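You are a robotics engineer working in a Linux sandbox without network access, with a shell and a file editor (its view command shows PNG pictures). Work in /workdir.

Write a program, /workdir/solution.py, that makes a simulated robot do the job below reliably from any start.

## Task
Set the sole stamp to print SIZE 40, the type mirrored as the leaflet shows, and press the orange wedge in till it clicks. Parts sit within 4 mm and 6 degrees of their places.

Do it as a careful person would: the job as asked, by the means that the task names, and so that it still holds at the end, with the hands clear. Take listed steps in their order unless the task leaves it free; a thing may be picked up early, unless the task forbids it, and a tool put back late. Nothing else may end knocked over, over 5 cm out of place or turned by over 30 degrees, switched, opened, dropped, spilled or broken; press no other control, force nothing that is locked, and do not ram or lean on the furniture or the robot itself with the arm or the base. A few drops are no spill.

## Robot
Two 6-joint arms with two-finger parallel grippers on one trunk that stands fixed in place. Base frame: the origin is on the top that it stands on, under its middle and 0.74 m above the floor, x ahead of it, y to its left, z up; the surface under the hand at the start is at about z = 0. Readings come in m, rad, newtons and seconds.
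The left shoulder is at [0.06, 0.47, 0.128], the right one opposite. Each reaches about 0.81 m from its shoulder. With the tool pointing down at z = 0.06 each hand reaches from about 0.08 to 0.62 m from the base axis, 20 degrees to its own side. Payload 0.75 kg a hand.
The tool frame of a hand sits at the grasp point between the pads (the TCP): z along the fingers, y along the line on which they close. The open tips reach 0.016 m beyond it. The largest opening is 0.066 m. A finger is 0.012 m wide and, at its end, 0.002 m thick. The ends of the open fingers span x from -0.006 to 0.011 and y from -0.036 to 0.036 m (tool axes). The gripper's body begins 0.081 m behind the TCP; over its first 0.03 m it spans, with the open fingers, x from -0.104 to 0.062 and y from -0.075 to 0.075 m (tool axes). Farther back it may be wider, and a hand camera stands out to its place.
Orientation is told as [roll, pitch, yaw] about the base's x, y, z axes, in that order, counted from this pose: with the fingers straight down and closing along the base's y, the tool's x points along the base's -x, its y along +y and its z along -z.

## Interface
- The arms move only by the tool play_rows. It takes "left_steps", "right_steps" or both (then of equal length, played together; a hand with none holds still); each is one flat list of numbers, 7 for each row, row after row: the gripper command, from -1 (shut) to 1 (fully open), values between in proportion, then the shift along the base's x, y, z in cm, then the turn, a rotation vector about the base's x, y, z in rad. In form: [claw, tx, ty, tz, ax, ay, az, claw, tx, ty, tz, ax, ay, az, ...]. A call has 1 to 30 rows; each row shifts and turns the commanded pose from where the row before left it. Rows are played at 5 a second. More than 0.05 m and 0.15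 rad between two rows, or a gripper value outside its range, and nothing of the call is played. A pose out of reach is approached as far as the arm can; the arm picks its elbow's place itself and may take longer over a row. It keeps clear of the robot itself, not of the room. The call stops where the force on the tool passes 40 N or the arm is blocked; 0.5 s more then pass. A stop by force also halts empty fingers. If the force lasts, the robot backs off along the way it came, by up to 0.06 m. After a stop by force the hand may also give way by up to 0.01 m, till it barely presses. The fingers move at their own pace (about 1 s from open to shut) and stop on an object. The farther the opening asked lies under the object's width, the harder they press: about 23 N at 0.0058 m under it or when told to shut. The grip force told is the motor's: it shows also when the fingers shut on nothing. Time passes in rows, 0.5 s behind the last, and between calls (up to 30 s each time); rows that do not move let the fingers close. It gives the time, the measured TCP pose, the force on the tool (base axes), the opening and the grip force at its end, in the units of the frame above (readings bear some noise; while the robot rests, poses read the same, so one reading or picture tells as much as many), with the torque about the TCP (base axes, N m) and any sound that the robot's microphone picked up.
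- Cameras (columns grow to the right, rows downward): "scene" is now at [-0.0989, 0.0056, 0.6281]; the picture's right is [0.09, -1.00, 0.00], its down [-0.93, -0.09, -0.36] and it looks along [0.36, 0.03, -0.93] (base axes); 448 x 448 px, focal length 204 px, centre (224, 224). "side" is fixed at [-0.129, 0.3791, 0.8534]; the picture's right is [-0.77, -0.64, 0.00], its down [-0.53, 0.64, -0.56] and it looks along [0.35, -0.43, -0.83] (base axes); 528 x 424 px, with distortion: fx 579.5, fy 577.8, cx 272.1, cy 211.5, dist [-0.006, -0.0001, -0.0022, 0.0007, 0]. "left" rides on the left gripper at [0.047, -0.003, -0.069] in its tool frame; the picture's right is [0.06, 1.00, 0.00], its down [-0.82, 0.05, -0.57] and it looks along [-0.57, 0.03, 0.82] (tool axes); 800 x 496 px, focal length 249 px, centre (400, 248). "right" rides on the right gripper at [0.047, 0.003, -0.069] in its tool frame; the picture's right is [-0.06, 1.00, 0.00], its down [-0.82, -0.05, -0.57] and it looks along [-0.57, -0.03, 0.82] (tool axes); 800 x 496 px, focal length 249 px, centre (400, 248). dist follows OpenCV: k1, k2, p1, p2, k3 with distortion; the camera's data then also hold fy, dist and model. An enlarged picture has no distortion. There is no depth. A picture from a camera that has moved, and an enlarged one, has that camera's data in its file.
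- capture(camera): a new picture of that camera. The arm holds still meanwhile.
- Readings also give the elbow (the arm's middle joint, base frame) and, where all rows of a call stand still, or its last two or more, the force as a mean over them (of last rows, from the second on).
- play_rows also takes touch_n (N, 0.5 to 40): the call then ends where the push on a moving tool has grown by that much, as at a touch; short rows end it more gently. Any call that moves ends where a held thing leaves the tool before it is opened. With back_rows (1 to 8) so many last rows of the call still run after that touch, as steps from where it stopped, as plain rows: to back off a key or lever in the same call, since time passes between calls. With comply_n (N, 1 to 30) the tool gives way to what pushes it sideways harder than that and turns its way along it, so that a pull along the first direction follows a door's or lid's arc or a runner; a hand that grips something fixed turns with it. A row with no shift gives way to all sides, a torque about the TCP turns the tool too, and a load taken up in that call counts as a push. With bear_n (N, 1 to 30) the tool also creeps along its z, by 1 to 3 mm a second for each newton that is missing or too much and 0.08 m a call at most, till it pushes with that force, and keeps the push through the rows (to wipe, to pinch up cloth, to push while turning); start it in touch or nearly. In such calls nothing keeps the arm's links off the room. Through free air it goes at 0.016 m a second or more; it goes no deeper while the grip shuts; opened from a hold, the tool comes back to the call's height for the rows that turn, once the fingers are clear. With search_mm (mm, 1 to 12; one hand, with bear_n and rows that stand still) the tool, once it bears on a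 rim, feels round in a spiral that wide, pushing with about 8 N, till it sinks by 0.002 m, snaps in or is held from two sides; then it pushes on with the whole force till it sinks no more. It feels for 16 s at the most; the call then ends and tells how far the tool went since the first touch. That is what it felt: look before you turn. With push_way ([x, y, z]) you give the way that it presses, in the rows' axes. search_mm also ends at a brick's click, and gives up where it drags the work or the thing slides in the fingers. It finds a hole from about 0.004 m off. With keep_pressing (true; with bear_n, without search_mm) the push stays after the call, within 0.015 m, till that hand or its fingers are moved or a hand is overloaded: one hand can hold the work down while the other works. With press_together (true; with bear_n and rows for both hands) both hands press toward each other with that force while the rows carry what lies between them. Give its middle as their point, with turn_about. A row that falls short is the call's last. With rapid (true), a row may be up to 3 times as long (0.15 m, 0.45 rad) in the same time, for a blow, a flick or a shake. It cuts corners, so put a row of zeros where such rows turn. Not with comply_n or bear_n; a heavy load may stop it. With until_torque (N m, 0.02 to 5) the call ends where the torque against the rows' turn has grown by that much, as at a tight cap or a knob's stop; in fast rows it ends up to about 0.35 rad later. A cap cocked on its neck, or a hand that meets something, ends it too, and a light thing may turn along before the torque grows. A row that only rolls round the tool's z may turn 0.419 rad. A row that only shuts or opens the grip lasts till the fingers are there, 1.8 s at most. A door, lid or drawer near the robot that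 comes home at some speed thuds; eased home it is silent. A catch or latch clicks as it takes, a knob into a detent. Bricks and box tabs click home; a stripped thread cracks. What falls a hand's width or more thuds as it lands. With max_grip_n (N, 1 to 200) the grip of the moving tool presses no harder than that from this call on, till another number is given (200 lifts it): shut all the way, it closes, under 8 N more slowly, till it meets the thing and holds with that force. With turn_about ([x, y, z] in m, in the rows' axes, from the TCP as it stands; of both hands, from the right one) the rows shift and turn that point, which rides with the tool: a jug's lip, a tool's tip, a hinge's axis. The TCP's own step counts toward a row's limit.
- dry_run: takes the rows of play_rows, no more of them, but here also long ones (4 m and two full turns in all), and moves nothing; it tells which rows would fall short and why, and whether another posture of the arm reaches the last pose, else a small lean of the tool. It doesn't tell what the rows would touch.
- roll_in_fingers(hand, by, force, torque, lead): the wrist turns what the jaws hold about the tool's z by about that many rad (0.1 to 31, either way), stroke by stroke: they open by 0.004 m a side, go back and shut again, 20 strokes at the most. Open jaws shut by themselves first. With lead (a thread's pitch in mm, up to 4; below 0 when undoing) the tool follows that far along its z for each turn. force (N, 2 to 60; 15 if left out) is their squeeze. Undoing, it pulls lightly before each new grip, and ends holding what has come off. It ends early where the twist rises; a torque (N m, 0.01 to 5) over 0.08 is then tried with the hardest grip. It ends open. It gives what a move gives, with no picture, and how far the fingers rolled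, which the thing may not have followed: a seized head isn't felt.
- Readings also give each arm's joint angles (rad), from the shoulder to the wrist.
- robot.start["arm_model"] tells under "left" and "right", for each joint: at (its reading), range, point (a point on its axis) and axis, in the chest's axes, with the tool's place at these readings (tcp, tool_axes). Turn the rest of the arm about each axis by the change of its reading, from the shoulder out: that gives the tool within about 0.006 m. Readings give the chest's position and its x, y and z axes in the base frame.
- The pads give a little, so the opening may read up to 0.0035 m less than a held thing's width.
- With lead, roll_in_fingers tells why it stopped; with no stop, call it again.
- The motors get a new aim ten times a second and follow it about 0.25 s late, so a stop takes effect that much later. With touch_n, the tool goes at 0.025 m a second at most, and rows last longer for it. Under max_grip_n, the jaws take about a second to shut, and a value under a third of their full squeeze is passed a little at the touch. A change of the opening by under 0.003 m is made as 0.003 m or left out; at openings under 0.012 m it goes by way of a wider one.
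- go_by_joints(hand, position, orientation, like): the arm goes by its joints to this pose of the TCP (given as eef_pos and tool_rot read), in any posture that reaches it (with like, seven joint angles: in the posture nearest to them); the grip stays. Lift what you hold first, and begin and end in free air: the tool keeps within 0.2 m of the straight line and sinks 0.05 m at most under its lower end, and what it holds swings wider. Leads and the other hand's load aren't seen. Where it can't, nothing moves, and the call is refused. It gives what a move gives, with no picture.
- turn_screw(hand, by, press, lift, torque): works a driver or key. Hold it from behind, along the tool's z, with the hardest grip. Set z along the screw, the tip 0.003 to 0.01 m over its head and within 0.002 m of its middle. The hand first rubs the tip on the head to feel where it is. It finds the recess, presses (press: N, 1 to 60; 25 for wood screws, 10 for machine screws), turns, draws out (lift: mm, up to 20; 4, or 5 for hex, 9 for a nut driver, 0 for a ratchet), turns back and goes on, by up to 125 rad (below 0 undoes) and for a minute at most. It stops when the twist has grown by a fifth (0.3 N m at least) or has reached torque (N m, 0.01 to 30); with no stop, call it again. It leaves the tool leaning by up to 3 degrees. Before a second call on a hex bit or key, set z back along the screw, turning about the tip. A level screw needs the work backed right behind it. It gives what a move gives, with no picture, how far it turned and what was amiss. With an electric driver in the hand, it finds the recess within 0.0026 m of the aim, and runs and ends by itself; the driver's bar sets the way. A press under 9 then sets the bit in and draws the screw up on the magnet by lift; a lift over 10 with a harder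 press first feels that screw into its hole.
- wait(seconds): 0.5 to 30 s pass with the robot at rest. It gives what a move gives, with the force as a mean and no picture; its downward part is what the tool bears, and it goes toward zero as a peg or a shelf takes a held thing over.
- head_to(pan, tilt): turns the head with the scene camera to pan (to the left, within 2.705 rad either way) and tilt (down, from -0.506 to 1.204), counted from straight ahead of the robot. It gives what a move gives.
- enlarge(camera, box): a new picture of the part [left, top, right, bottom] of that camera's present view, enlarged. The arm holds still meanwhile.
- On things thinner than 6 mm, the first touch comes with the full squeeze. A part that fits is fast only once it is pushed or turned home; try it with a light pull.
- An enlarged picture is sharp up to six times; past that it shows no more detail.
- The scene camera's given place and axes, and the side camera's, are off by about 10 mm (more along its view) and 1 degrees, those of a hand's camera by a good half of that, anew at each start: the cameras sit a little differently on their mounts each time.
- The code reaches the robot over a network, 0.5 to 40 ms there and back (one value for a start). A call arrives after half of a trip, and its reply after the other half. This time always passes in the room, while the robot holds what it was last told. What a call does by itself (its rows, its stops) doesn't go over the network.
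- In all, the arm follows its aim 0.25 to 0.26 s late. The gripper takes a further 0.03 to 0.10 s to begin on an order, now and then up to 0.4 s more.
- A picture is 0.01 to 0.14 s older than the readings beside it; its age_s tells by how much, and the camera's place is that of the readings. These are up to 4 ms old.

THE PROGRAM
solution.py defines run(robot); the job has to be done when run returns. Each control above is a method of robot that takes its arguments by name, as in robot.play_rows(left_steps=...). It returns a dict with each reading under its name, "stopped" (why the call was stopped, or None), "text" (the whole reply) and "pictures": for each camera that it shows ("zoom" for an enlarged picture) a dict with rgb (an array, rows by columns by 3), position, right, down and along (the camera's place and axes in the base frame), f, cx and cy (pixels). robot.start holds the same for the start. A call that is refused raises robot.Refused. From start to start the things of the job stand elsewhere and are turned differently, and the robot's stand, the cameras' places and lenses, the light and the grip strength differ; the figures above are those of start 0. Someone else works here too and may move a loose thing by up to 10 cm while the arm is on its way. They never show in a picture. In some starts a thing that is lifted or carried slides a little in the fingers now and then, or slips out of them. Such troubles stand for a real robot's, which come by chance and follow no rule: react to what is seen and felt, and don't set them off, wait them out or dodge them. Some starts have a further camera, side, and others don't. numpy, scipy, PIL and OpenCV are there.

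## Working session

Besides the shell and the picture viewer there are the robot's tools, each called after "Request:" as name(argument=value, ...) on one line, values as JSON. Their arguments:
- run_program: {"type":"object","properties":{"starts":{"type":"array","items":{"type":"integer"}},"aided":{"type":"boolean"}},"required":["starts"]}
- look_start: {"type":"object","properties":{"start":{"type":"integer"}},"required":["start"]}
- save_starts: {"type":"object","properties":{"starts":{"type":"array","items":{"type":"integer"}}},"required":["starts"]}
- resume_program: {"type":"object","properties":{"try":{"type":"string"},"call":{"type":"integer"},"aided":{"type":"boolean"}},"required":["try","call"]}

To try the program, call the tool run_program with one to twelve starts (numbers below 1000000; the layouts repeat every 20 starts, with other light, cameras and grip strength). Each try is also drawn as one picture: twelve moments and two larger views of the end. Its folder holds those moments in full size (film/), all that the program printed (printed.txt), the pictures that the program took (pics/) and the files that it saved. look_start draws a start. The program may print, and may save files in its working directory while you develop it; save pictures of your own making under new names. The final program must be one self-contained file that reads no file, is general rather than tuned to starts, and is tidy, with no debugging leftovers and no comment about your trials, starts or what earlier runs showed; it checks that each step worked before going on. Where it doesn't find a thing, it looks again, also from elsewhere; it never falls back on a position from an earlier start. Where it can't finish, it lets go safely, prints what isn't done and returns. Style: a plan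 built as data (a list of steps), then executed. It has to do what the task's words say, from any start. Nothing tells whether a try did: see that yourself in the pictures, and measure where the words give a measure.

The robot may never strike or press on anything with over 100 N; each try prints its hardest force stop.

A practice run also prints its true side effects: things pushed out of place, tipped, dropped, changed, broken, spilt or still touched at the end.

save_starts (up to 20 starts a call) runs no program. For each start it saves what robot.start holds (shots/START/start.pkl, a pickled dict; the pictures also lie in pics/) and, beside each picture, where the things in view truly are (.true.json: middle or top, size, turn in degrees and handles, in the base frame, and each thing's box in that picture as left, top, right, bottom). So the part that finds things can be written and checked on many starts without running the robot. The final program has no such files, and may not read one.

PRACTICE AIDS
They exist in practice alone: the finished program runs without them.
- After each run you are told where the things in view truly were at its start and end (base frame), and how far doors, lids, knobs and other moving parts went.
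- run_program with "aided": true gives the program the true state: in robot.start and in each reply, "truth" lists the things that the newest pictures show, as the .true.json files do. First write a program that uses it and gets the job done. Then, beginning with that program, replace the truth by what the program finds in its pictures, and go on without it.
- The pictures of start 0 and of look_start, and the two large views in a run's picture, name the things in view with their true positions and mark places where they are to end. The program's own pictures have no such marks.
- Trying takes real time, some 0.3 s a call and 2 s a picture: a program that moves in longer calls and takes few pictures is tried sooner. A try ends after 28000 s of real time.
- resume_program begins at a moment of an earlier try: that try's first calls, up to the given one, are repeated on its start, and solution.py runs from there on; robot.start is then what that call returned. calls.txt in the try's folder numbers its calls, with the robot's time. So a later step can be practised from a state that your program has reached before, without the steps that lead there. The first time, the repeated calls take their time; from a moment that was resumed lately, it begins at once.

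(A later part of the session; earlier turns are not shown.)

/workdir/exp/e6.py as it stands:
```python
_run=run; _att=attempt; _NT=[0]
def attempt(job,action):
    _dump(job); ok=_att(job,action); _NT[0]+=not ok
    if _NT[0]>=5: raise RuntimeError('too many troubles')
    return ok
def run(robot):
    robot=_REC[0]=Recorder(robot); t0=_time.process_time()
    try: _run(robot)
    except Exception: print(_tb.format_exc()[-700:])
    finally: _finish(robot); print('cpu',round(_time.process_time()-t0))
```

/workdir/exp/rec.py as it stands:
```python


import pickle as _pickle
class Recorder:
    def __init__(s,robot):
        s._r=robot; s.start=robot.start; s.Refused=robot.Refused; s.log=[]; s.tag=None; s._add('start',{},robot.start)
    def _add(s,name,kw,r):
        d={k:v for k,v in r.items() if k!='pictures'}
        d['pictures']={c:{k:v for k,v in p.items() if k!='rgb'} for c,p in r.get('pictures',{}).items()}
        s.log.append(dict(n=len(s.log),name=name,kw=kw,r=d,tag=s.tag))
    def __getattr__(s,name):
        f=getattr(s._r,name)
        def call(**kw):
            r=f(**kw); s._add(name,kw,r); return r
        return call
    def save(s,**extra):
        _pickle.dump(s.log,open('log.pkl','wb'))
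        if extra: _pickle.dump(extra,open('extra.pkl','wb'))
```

```bash
cd /workdir && wc -l src/* && ls runs | tail -30 && cat tools/build.sh tools/resume.sh
```

```text
   196 src/a_geometry.py
   198 src/b_models.py
   240 src/c_edges.py
   236 src/d_arm.py
    65 src/e_landmarks.py
   218 src/f_pieces.py
   215 src/g_world.py
   256 src/h_planner.py
   271 src/i_looking.py
   216 src/j_job.py
    55 src/k_plan.py
  2166 total
007_start0
008_start6
009_start2
009_start6
010_start0
010_start1
010_start3
010_start4
010_start5
010_start7
011_start0
012_start0
013_start23
013_start25
013_start27
013_start28
014_start23
015_start27
016_start29
016_start30
016_start32
016_start33
016_start34
016_start35
016_start36
016_start37
016_start38
016_start39
016_start40
016_start44
#!/bin/sh
cd /workdir; if [ -z "$1" ]; then cat src/*.py > solution.py; else cat src/*.py exp/rec.py exp/dbg.py exp/$1.py > solution.py; fi; python3 -c "import solution" && wc -l solution.py
#!/bin/sh
# usage: resume.sh RUN STATE  -> solution.py continuing from that dumped state
cd /workdir; cat src/*.py exp/rec.py exp/dbg.py exp/e6.py > solution.py
cat >> solution.py <<X
_JI=Job.__init__
def _ji(self,robot):
    self.__dict__.update(_restore('/workdir/runs/$1/state_$2.pkl').__dict__)
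    for arm in self.arms:
        if arm.side+'_eef_pos' in robot.start: arm.read(robot.start)
Job.__init__=_ji
X
python3 -c "import solution" && wc -l solution.py
```

```bash
cd /workdir && cat src/j_job.py src/k_plan.py
```

```text
# ---------------------------------------------------------------- the job

PRESS_FORCES = (12, 18, 24, 30)


@dataclass
class Load:
    """A piece in a hand: the tool's pose in the piece's frame, and where the tool took it."""

    piece: Piece
    grip: Grip
    hold: np.ndarray
    taken_at: np.ndarray


class Job(Observer):
    def __init__(self, robot):
        super().__init__(robot)
        self.load = None
        self.checked = 0
        self.failed_grips = {}

    def find(self, name):
        """The piece of this name, after as many close looks as it takes to be sure of it."""
        for _ in range(8):
            if not self.world.piece(name):
                self.search(name)
            piece = self.world.piece(name)
            if self.world.sure_of(piece) or piece.looks >= 3:
                break
            self.inspect(piece)
        return piece

    def is_set(self, name):
        return self.world.seated(self.world.piece(name))

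    def locked(self):
        """Whether a click was heard since the type was found to be right."""
        return self.checked >= len(TYPE) and any(arm.clicks for arm in self.arms)

    def move_part(self, name):
        """Bring a part one grip nearer to its place."""
        piece = self.find(name)
        if not self.is_set(name):
            failed = self.failed_grips.setdefault(name, [])
            grip = Planner(self.world, self.arms, piece, failed).next_grip()
            failed.append(piece.T @ grip.hold)
            if self.approach(piece, grip) and not self.is_set(name):
                self.pick_up(piece, grip)
                (self.insert if grip.into_slot else self.set_down)(piece, grip)
                failed.clear()

    def approach(self, piece, grip):
        """Hover over a piece and read it again; tells whether the grip still suits it."""
        arm, part, before = grip.arm, piece.model, piece.T
        load = (part, grip.hold)

        def free():
            return room(arm, self.world.obstacles(without=piece), piece.T @ grip.hold, [grip.opening], load, 0.0)

        planned = free()
        arm.opening = grip.opening
        self.travel(arm, raised(piece.T @ grip.hold))
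        self.examine(arm, piece)
        return (piece.model is part and close_to(piece.T, before, 15 * MM, 20 * DEG)
                and free() > min(planned, LEAST_ROOM) - 0.7 * MM)

    def pick_up(self, piece, grip):
        arm, goal = grip.arm, piece.T @ grip.hold
        top = apply(piece.T, piece.model.corners)[:, 2].max()
        arm.settle(raised(goal, height=top + 7 * MM), 1.2 * MM, 3 * MM)
        arm.glide(goal, 4 * MM, free=False)
        if arm.miss(goal)[2] > 6 * MM:
            raise Trouble(f"the fingers met something on their way down to the {piece.model.name}")
        arm.settle(goal, 1.5 * MM, tries=2)
        inside = inv(arm.T) @ piece.T
        closing = inside[:3, :3] @ grip.hold[:3, 1]
        hold = inv(pose(turn_onto(closing, Y) @ inside[:3, :3], inside[:3, 3] * (1, 0, 1)))
        self.load = Load(piece, grip, hold, arm.T)
        self.checked = min(self.checked, ROW.index(piece.model.name))
        arm.open_to(0.0, grip.width)
        arm.glide(raised(goal, (piece.model, hold)))

    def look_at_load(self, zoom):
        """Refit the carried piece in a new shot; gives the shot and the hold."""
        load, arm = self.load, self.load.grip.arm
        shot = arm.look(apply(arm.T @ inv(load.hold), (0, 0, 0)), zoom)
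        load.hold = self.refit_load(shot, arm, load.piece, load.hold)
        load.piece.move_to(arm.T @ inv(load.hold))
        return shot, load.hold

    def release(self, opening, resting):
        """Open the fingers, leaving the piece at that pose, and draw the hand up."""
        arm, piece = self.load.grip.arm, self.load.piece
        arm.open_to(opening)
        self.load = None
        piece.move_to(resting)
        arm.glide(raised(arm.T, height=CRUISE + 8 * MM))

    def set_down(self, piece, grip):
        arm, hold = grip.arm, self.load.hold
        self.travel(arm, raised(grip.target @ hold, (piece.model, hold)), piece, hold)
        _, hold = self.look_at_load(2.5)
        goal = grip.target @ hold
        if room(arm, self.world.obstacles(without=piece), goal, [arm.gap], spare=-0.03) < 0:
            raise Trouble(f"the {piece.model.name} has slid too far in the fingers")
        arm.settle(shifted(goal, 8 * MM * Z), 3 * MM, 2 * MM)
        arm.glide(shifted(goal, -2 * MM * Z), 3 * MM, free=False)
        piece.looks = 0
        self.release(grip.opening, shifted(grip.target, arm.miss(goal)[:3] * (1, 1, 0)))

    def insert(self, piece, grip):
        world, arm, hold, size = self.world, grip.arm, self.load.hold, piece.model.size
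        low, high = free_span(world, piece)
        entry = low + size[0] / 2 + np.clip((high - low - size[0]) / 2, 0, ENTRY_GAP)
        spin = np.pi * round(heading(inv(world.holder.T) @ grip.target) / np.pi)

        def slot_pose(x, foot):
            """The piece's pose with its middle at x and its foot so high over the slot's mouth."""
            return world.holder.T @ level_pose(x, 0, foot + size[2] / 2, spin)

        self.travel(arm, raised(slot_pose(entry, 0) @ hold, (piece.model, hold)), piece, hold)
        down = SEAT_LIFT - HOLDER.slot[2]
        for _ in range(4):
            for sideways in (3 * MM, 1.1 * MM):
                shot, hold = self.look_at_load(1.6)
                self.refit_holder(shot)
                arm.settle(slot_pose(entry, 5 * MM) @ hold, sideways, 2.5 * MM, 4)
            goal = slot_pose(entry, down) @ hold
            if room(arm, world.obstacles(without=piece), goal, [arm.gap], spare=-0.03) < -1 * MM:
                raise Trouble(f"the {piece.model.name} has slid too far in the fingers")
            arm.glide(goal, 3 * MM, free=False)
            if arm.miss(goal)[2] < 6 * MM:
                break
            arm.glide(raised(goal, (piece.model, hold)))
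        else:
            raise Trouble(f"the {piece.model.name} does not enter the slot")
        if piece.model.name != "wedge":
            arm.settle(goal, 3 * MM, tries=2)
            arm.glide(slot_pose(place_of(piece.model.name) - 2 * MM, down) @ hold, 2 * MM, free=False)
        x = apply(inv(world.holder.T) @ arm.T @ inv(hold), (0, 0, 0))[0]
        self.release(size[1] + 10 * MM, slot_pose(max(x, place_of(piece.model.name)), -HOLDER.slot[2]))
        self.examine(arm, piece)

    def check_row(self, names):
        """Read these parts of the row anew, in a view from over the holder."""
        world = self.world
        pieces = [world.piece(name) for name in names]
        bearings = heading(world.holder.T) + np.array([90, -90, 65, -65, 115, -115, 0, 180]) * DEG
        view = self.find_view(world.holder.T[:3, 3], bearings, 72 * DEG, 0.17)
        if not view:
            raise Trouble("no hand can look over the holder")
        view[0].opening = Arm.WIDEST
        self.travel(*view)
        shot = view[0].look(world.holder.T[:3, 3], 2.2)
        self.refit_holder(shot)
        for piece in [piece for piece in pieces if piece and self.belies(shot, piece)]:
            self.inspect(piece)
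        if not all(map(self.is_set, names)):
            raise Trouble("the row is not as it should be")
        if not self.locked():
            for arm in self.arms:
                arm.clicks = 0
        self.checked = len(names)

    def press_wedge(self):
        """Push on the wedge, harder each time, till it clicks; the fingertips stand apart to keep it upright."""
        wedge = self.world.piece("wedge")
        arm, hold = pressing_hold(self.world, self.arms, wedge)
        arm.opening = 36 * MM
        self.travel(arm, raised(wedge.T @ hold, height=CRUISE + 8 * MM))
        self.examine(arm, wedge)
        if self.world.seated(wedge):
            arm.open_to(PRESS_GAP)
            arm.settle(shifted(levelled(wedge.T) @ hold, 4 * MM * Z), 1 * MM, 2 * MM)
            for force in PRESS_FORCES:
                if not self.locked():
                    arm.bear(force)
            arm.back_off(CRUISE + 8 * MM)

    def clear_hands(self):
        for arm in self.arms:
            self.park(arm)

    def hands_clear(self):
        return self.load is None and all(map(self.parked, self.arms))

    def recover(self):
        """After a trouble: get the hands free, and look at everything again."""
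        if not self.locked():
            self.checked = 0
        self.let_go()
        if self.calibrated():
            self.survey()

    def let_go(self):
        """Put back what is still in the fingers where it was taken, and draw the hand up."""
        load, self.load = self.load, None
        for arm in self.arms:
            arm.held_width = None
            if not arm.aim_known:
                arm.back_off(CRUISE)
        if load:
            arm = load.grip.arm
            self.world.pieces.remove(load.piece)
            arm.open_to(0.0)
            if arm.gap > 5 * MM and norm(arm.miss(load.taken_at)[:3]) > 6 * MM:
                self.travel(arm, raised(load.taken_at, (load.piece.model, load.hold)), load.piece, load.hold)
                arm.glide(shifted(load.taken_at, 2 * MM * Z), 4 * MM, free=False)
            if arm.gap > 5 * MM or norm(arm.miss(load.taken_at)[:3]) < 6 * MM:
                arm.open_to(max(load.grip.opening, arm.gap + 6 * MM))
        for arm in self.arms:
            if apply(arm.T, FINGERTIP)[2] < CRUISE - 5 * MM:
                arm.glide(raised(arm.T))


# ---------------------------------------------------------------- the plan

@dataclass(eq=False)
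class Step:
    """act(job) makes one attempt, and done(job) tells whether the aim holds; a troubled attempt counts twice."""

    aim: str
    act: object
    done: object
    attempts: int = 8


def setting(name):
    return Step(f"set the {name} into the holder", lambda job: job.move_part(name),
                lambda job: job.locked() or job.is_set(name), 16)


PLAN = [
    Step("calibrate the cameras and arms", Job.calibrate, Job.calibrated),
    *map(setting, TYPE),
    Step("check the type", lambda job: job.check_row(TYPE), lambda job: job.checked >= len(TYPE), 12),
    setting("wedge"),
    Step("press the wedge in till it clicks", Job.press_wedge, Job.locked),
    Step("check the locked row", lambda job: job.check_row(ROW), lambda job: job.checked == len(ROW), 4),
    Step("take the hands clear", Job.clear_hands, Job.hands_clear),
]


def attempt(job, action):
    """Carry out an action; tells whether it went without trouble."""
    try:
        action(job)
    except (Trouble, job.robot.Refused) as trouble:
        print("Trouble:", trouble)
        return False
    return True


def run(robot):
    """Work on the first step whose aim does not hold, till all do or that step's attempts are used up."""
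    job = Job(robot)
    left = {step: step.attempts for step in PLAN}
    while (step := next((step for step in PLAN if not step.done(job)), None)) and left[step] > 0:
        left[step] -= 1
        if not attempt(job, step.act):
            left[step] -= 1
            any(attempt(job, Job.recover) for _ in range(3))
    if step:
        attempt(job, Job.let_go)
        attempt(job, Job.clear_hands)
        print("Not done:", "; ".join(step.aim for step in PLAN if not step.done(job)))
    else:
        print("Done: the type is set and the wedge has clicked in.")
```

```bash
cd /workdir && cat src/a_geometry.py src/b_models.py
```

```text
import itertools
import re
from dataclasses import dataclass, replace

import cv2
import numpy as np
from scipy.optimize import least_squares, linear_sum_assignment
from scipy.spatial import ConvexHull
from scipy.spatial.transform import Rotation

MM = 0.001
DEG = np.pi / 180
X, Y, Z = np.eye(3)


# ---------------------------------------------------------------- rigid poses

def rot(vector):
    return cv2.Rodrigues(np.asarray(vector, float))[0]


def rotvec(R):
    cosine = (R[0, 0] + R[1, 1] + R[2, 2] - 1) / 2
    if cosine < -0.9:
        return Rotation.from_matrix(R[:3, :3]).as_rotvec()
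    sines = np.array([R[2, 1] - R[1, 2], R[0, 2] - R[2, 0], R[1, 0] - R[0, 1]]) / 2
    return unit(sines) * np.arctan2(norm(sines), cosine)


def pose(R=None, p=(0, 0, 0)):
    T = np.eye(4)
    if R is not None:
        T[:3, :3] = R
    T[:3, 3] = p
    return T


def level_pose(x, y, z, yaw):
    return pose(rot(Z * yaw), (x, y, z))


def heading(T):
    return float(np.arctan2(T[1, 0], T[0, 0]))


def inv(T):
    return pose(T[:3, :3].T, -T[:3, :3].T @ T[:3, 3])


def apply(T, points):
    return np.asarray(points) @ T[:3, :3].T + T[:3, 3]


def nudged(T, change):
    """T turned about its own origin by change[3:] and shifted by change[:3]."""
    return pose(rot(change[3:]) @ T[:3, :3], T[:3, 3] + change[:3])


def shifted(T, shift):
    return pose(T[:3, :3], T[:3, 3] + shift)


def difference(A, B):
    """The change for which nudged(B, change) is A."""
    return np.r_[A[:3, 3] - B[:3, 3], rotvec(A[:3, :3] @ B[:3, :3].T)]


def close_to(A, B, shift, turn):
    change = difference(A, B)
    return norm(change[:3]) < shift and norm(change[3:]) < turn


def steps_between(A, B, shift, turn):
    """Poses that lead straight from A to B in steps of less than this shift and this turn."""
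    change = difference(B, A)
    count = int(max(norm(change[:3]) / shift, norm(change[3:]) / turn)) + 1
    return [nudged(A, change * (k + 1) / count) for k in range(count)]


def norm(v):
    return float(np.linalg.norm(v))


def unit(v):
    return v / np.maximum(np.linalg.norm(v, axis=-1, keepdims=True), 1e-12)


def angle(a, b):
    return float(np.arccos(np.clip(unit(a) @ unit(b), -1, 1)))


def wrap(a):
    return (a + np.pi) % (2 * np.pi) - np.pi


def turn_onto(a, b):
    """The shortest rotation that takes direction a to direction b."""
    return rot(unit(np.cross(a, b)) * angle(a, b))


def box_corners(low, high):
    return np.array(list(itertools.product(*zip(low, high))), float)


def directions(vectors):
    """The distinct lines along which these vectors run."""
    kept = []
    for way in unit(vectors):
        if all(abs(way @ other) < 0.9999 for other in kept):
            kept.append(way)
    return np.array(kept)


class Solid:
    """A convex body: its corners, face planes and sharp edges."""

    def __init__(self, points):
        points = np.asarray(points, float)
        hull = ConvexHull(points)
        self.corners = points[hull.vertices]
        self.low, self.high = self.corners.min(axis=0), self.corners.max(axis=0)
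        planes = []
        for plane in hull.equations:
            if not any(plane[:3] @ other[:3] > 0.9999 for other in planes):
                planes.append(plane)
        self.planes = np.array(planes)
        on = np.abs(self.heights(self.corners)) < 2e-5
        edges, faces = [], []
        for i, j in itertools.combinations(range(len(self.corners)), 2):
            shared = np.flatnonzero(on[i] & on[j])
            if len(shared) == 2:
                edges.append(self.corners[[i, j]])
                faces.append(shared)
        self.edges, self.edge_faces = np.array(edges), np.array(faces)
        self.normals = directions(self.planes[:, :3])
        self.ways = directions(self.edges[:, 1] - self.edges[:, 0])

    def heights(self, points):
        return points @ self.planes[:, :3].T + self.planes[:, 3]

    def hides(self, eye, points, margin=0.0):
        """Which points the body, grown by margin, covers as seen from eye."""
        start = self.heights(eye) - margin
        slope = self.heights(points) - margin - start
        with np.errstate(divide="ignore", invalid="ignore"):
            cross = -start / slope
        enter = np.where(slope < 0, cross, -np.inf).max(axis=1)
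        leave = np.where(slope >= 0, cross, np.inf).min(axis=1)
        return np.maximum(enter, 0) < np.minimum(leave, 1)


def block(low, high):
    """A box between two corners that are given in mm."""
    return Solid(box_corners(low, high) * MM)


class Placed:
    """A solid at a pose, or swept from there to a second one, that wants a margin round it."""

    def __init__(self, solid, T, margin=0.0, until=None):
        self.corners = apply(T, solid.corners)
        self.normals, self.ways = solid.normals @ T[:3, :3].T, solid.ways @ T[:3, :3].T
        if until is not None:
            way = unit(until[:3, 3] - T[:3, 3])
            self.corners = np.vstack([self.corners, apply(until, solid.corners)])
            self.normals = np.vstack([self.normals, np.cross(self.ways, way)])
            self.ways = np.vstack([self.ways, way])
        self.margin = margin
        self.low, self.high = self.corners.min(axis=0) - margin, self.corners.max(axis=0) + margin

    def gap(self, other):
        """The widest gap along any separating axis, less both margins."""
        across = np.cross(self.ways[:, None], other.ways[None]).reshape(-1, 3)
        axes = np.vstack([self.normals, other.normals, across])
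        axes = unit(axes[np.einsum("ij,ij->i", axes, axes) > 1e-4])
        mine, theirs = self.corners @ axes.T, other.corners @ axes.T
        apart = np.maximum(mine.min(axis=0) - theirs.max(axis=0), theirs.min(axis=0) - mine.max(axis=0))
        return apart.max() - self.margin - other.margin


class Obstacles:
    def __init__(self, bodies):
        self.bodies = list(bodies)
        self.low = np.array([body.low for body in self.bodies])
        self.high = np.array([body.high for body in self.bodies])

    def clearance(self, movers, enough=12 * MM):
        """The least gap between the movers and the obstacles; any value below zero means a clash."""
        least = enough
        for mover in movers:
            bounds = np.maximum(self.low - mover.high, mover.low - self.high).max(axis=1)
            for k in np.argsort(bounds):
                if bounds[k] >= least or least < 0:
                    break
                least = min(least, mover.gap(self.bodies[k]))
        return least


# ---------------------------------------------------------------- the things of the job
# A model's lines(eye) lists (start, end, outward, cue). The cue weighs the log colour channels
# to a value that falls outward across the edge; it is None where any step will do.

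DARK, LIGHT = np.full(3, -0.5), np.full(3, 0.5)
BRASS, ORANGE, BROWN = np.array([-0.5, 1.9, -1.4]), np.array([1.2, -1.2, 0]), np.array([0.8, 0, -0.8])


def rectangle(low, high, height, cue=None):
    """The four edges of a level rectangle."""
    (x0, y0), (x1, y1) = low, high
    corners = np.array([(x0, y0, height), (x1, y0, height), (x1, y1, height), (x0, y1, height)])
    return [(corners[k], corners[(k + 1) % 4], way, cue) for k, way in enumerate((-Y, X, Y, -X))]


def segment_distance(points, starts, ends):
    """Distances (points, segments) in any number of dimensions."""
    way, offset = ends - starts, points[:, None] - starts
    along = np.clip(np.sum(offset * way, axis=2) / np.maximum(np.sum(way * way, axis=1), 1e-12), 0, 1)
    return np.linalg.norm(offset - along[..., None] * way, axis=2)


class Body(Solid):
    """A convex thing of one colour."""

    def __init__(self, points, cue):
        super().__init__(points)
        self.cue = cue

    def lines(self, eye):
        middles = self.edges.mean(axis=1)
        normals = self.planes[self.edge_faces, :3]
        facing = np.einsum("efc,ec->ef", normals, unit(eye - middles))
        lines = []
        for ends, middle, pair, (one, other) in zip(self.edges, middles, normals, facing):
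            if one * other <= 0:
                lines.append((*ends, pair.sum(axis=0), self.cue))
            elif min(one, other) > 0.12 and pair[0] @ pair[1] < 0.9:
                lines.append((*ends, middle, None))
        return lines


class Part(Body):
    """A block about its middle: x runs along the row and z from its tapered foot to its face.

    Sizes are in mm; strokes are the centre lines of the raised glyph, as seen from above.
    """

    STROKE = 1.2 * MM

    def __init__(self, name, width, strokes=(), two_way=False, height=26, taper=2, inset=(1.4, 1.4),
                 cue=BRASS):
        half = np.array([width, 22, height]) / 2
        foot = box_corners(-half + (*inset, 0), half * (1, 1, -1) - (*inset, 0))
        super().__init__(np.vstack([box_corners(-half + taper * Z, half), foot]) * MM, cue)
        self.name, self.two_way, self.size, self.taper = name, two_way, 2 * half * MM, taper * MM
        self.solids = [block(-half, half)]
        pieces = []
        for stroke in strokes:
            for start, end in itertools.pairwise(np.array([(x, y, half[2] + 0.5) for x, y in stroke])):
                pieces += itertools.pairwise(np.linspace(start, end, int(norm(end - start) / 4) + 2))
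        self.strokes = np.array(pieces).reshape(-1, 2, 3) * MM

    def lines(self, eye):
        lines = super().lines(eye)
        sight = unit(eye - self.high * Z)
        if len(self.strokes) and sight[2] > 0.35:
            flat = self.strokes - (self.strokes @ sight)[..., None] * sight
            beside = unit(np.cross(flat[:, 1] - flat[:, 0], sight)) * self.STROKE
            for side in (beside, -beside):
                nearest = segment_distance(flat.mean(axis=1) + side, flat[:, 0], flat[:, 1]).min(axis=1)
                free = nearest > 0.95 * self.STROKE
                lines += [(*(ends + way), way, DARK) for ends, way in zip(self.strokes[free], side[free])]
        return lines


def half_turned(points):
    """A stroke that goes on as its own image after half a turn."""
    return points + [(-x, -y) for x, y in points[::-1]]


OVAL = [(4.3 * np.sin(a), 7.9 * np.cos(a)) for a in np.linspace(0, 2 * np.pi, 15)]
PARTS = {part.name: part for part in (
    Part("0", 15, [OVAL], True),
    Part("4", 19, [[(-3.5, -8), (-3.5, 8), (6.7, -3.1), (-6.7, -3.1)]]),
    Part("E", 14, [[(-4.1, 8), (4, 8), (4, -8), (-4.1, -8)], [(-2.5, 0), (4, 0)]]),
    Part("Z", 17, [half_turned([(5.6, 8), (-5.6, 8)])], True),
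    Part("I", 11, [[(0, 8), (0, -8)], [(-2, 8), (2, 8)], [(-2, -8), (2, -8)]], True),
    Part("S", 16, [half_turned([(-4.2, 5.7), (-2.5, 7.4), (0, 8), (2.6, 7.4), (4.5, 5.4), (4.6, 2.8),
                                (2.2, 0.5)])], True),
    Part("7", 12, [[(3.1, 8), (-3.1, 8), (0.8, -8)]]),
    Part("L", 13, [[(3.7, 8), (3.7, -8), (-3.7, -8)]]),
    Part("R", 18, [[(6.2, -8), (6.2, 8), (0, 8), (-3.2, 7.2), (-5.1, 5.2), (-5.1, 2.8), (-3.2, 0.8),
                    (0, 0), (6.2, 0)], [(0, 0), (-6, -8)]]),
    Part("3", 20, [[(6.4, 5.9), (3.5, 7.5), (0, 7.9), (-3.7, 7.1), (-6, 5.1), (-6.1, 3), (-3.8, 0.8),
                    (0.7, 0), (-4, -0.9), (-6.3, -3), (-6.2, -5.2), (-3.7, -7.2), (0, -7.9),
                    (3.6, -7.5), (6.7, -5.9)]]),
    Part("spacer", 10, two_way=True, height=23, cue=None),
    Part("wedge", 16, two_way=True, height=34, taper=11, inset=(3.2, 1.2), cue=ORANGE),
)}
TYPE = ("0", "4", "spacer", "E", "Z", "I", "S")
ROW = (*TYPE, "wedge")


class Holder:
    """The origin lies in the middle of the slot's mouth; the row runs along x and reads upright to y."""

    height = 28 * MM
    slot = np.array([60.7, 11.75, 12.0]) * MM
    strip = block((-60, -29, 0), (60, -24, 0.5))
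    body = Body(box_corners((-85, -32, -26), (85, 32, 0)) * MM, DARK)
    tab = block((-30, 32, -26), (30, 62, -8))
    solids = [block((-85, -32, -28), (85, -11.75, 0)), block((-85, 11.75, -28), (85, 32, 0)),
              block((-85, -12, -28), (-60.7, 12, 0)), block((60.7, -12, -28), (85, 12, 0)),
              block((-61, -12, -28), (61, 12, -12)), tab]

    def lines(self, eye):
        lines = [line for line in self.body.lines(eye)
                 if not (eye[1] > 0 and max(line[0][2], line[1][2]) < -0.01 and min(line[0][1], line[1][1]) > 0)]
        lines += rectangle(self.strip.low[:2], self.strip.high[:2], self.strip.high[2], 0.5 * BRASS)
        for start, end, way, _ in rectangle(-self.slot[:2], self.slot[:2], 0):
            lines.append((start, end, way, DARK if unit(eye - start) @ way < -0.05 else None))
        return lines


class Board(Body):
    """The origin lies in the middle of its top."""

    height = 8 * MM

    def __init__(self):
        super().__init__(box_corners((-90, -85, -8), (90, 85, 0)) * MM, BROWN)
        self.solids = [self]


class Leaflet:
    """A sheet that leans back toward y from its foot, in the middle of which the origin lies."""

    height = 0.0
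    corners = np.array([(-210, 0, 7), (210, 0, 7), (210, 149, 265), (-210, 149, 265)]) * MM
    solids = [Solid(np.vstack([corners, corners * (1, 1, 0)]))]

    def lines(self, eye):
        return [(self.corners[k - 1], self.corners[k], way, None) for k, way in enumerate((-X, -Y, X, Z))]


class Fingers:
    """The tips of both fingers at one opening, in the tool frame."""

    def __init__(self, gap):
        self.edges = []
        for side in (1, -1):
            near, far = (np.array([x, side * (gap / 2 / MM - 0.15), 15.9]) for x in (9, -1))
            outer = near + (0, side * 1.57, 0)
            for start, end, outward in ((near, outer, (1, 0, 1)), (near, far, (0, -side, 1)),
                                        (far, far + (-10.8, side * 3, -30), (-1, -0.3 * side, 0)),
                                        (outer, outer + (4.4, side * 9.85, -22), (1, side, 1))):
                self.edges.append((start * MM, end * MM, np.array(outward, float), DARK))

    def lines(self, eye):
        return self.edges


def finger(side):
    """The lower and the upper half of a shut finger."""
    tip, middle = box_corners((-1, 0, 16), (9, 1.7, 16)), box_corners((-12, 0, -14), (15, 15, -14))
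    root = np.vstack([box_corners((-31, 0, -45), (28, 29, -45)), box_corners((-24, 0, -78), (22, 29, -78))])
    return [Solid(np.vstack(halves) * (1, side, 1) * MM) for halves in ((tip, middle), (middle, root))]


def slab(outline, half_width):
    """A plate along y with this outline in (x, z); in mm."""
    return Solid(np.array([(x, y, z) for x, z in outline for y in (-half_width, half_width)]) * MM)


def drum(y, radius, height):
    """An upright cylinder round a shoulder's axis; in mm."""
    return Solid(np.array([(60 + radius * np.cos(a), y + radius * np.sin(a), z)
                           for a in np.arange(15, 360, 30) * DEG for z in (0, height)]) * MM)


HOLDER, BOARD, LEAFLET = Holder(), Board(), Leaflet()
TABLE = block((-2000, -2000, -100), (2000, 2000, 0))
TRUNK = [block((-55, -55, 0), (55, 55, 50)),
         Solid(np.vstack([box_corners((-30, -30, 0), (30, 30, 0)),
                          box_corners((-150, -60, 650), (-40, 60, 650))]) * MM)]
ARM_BASES = [drum(y, *size) for y in (-470, 470) for size in ((102, 82), (55, 150))]
ROBOT = Obstacles([Placed(solid, np.eye(4), 6 * MM) for solid in TRUNK]
                  + [Placed(solid, np.eye(4), 20 * MM) for solid in ARM_BASES])
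FINGERS = {side: finger(side) for side in (1, -1)}
FINGERTIP, TIP_HALF_WIDTH = np.array([4, 0, 16]) * MM, 5 * MM
HAND_BODY = [block((-25, -78, -102), (25, 78, -76)),
             slab([(45, -68), (63, -80), (63, -96), (20, -96), (20, -80)], 15),
             slab([(-100, -97), (-117, -120), (-75, -141), (-30, -136), (-30, -116)], 25),
             block((-42, -42, -235), (42, 42, -100))]
FOREARM = block((-35, -35, 0), (35, 35, 300))
```

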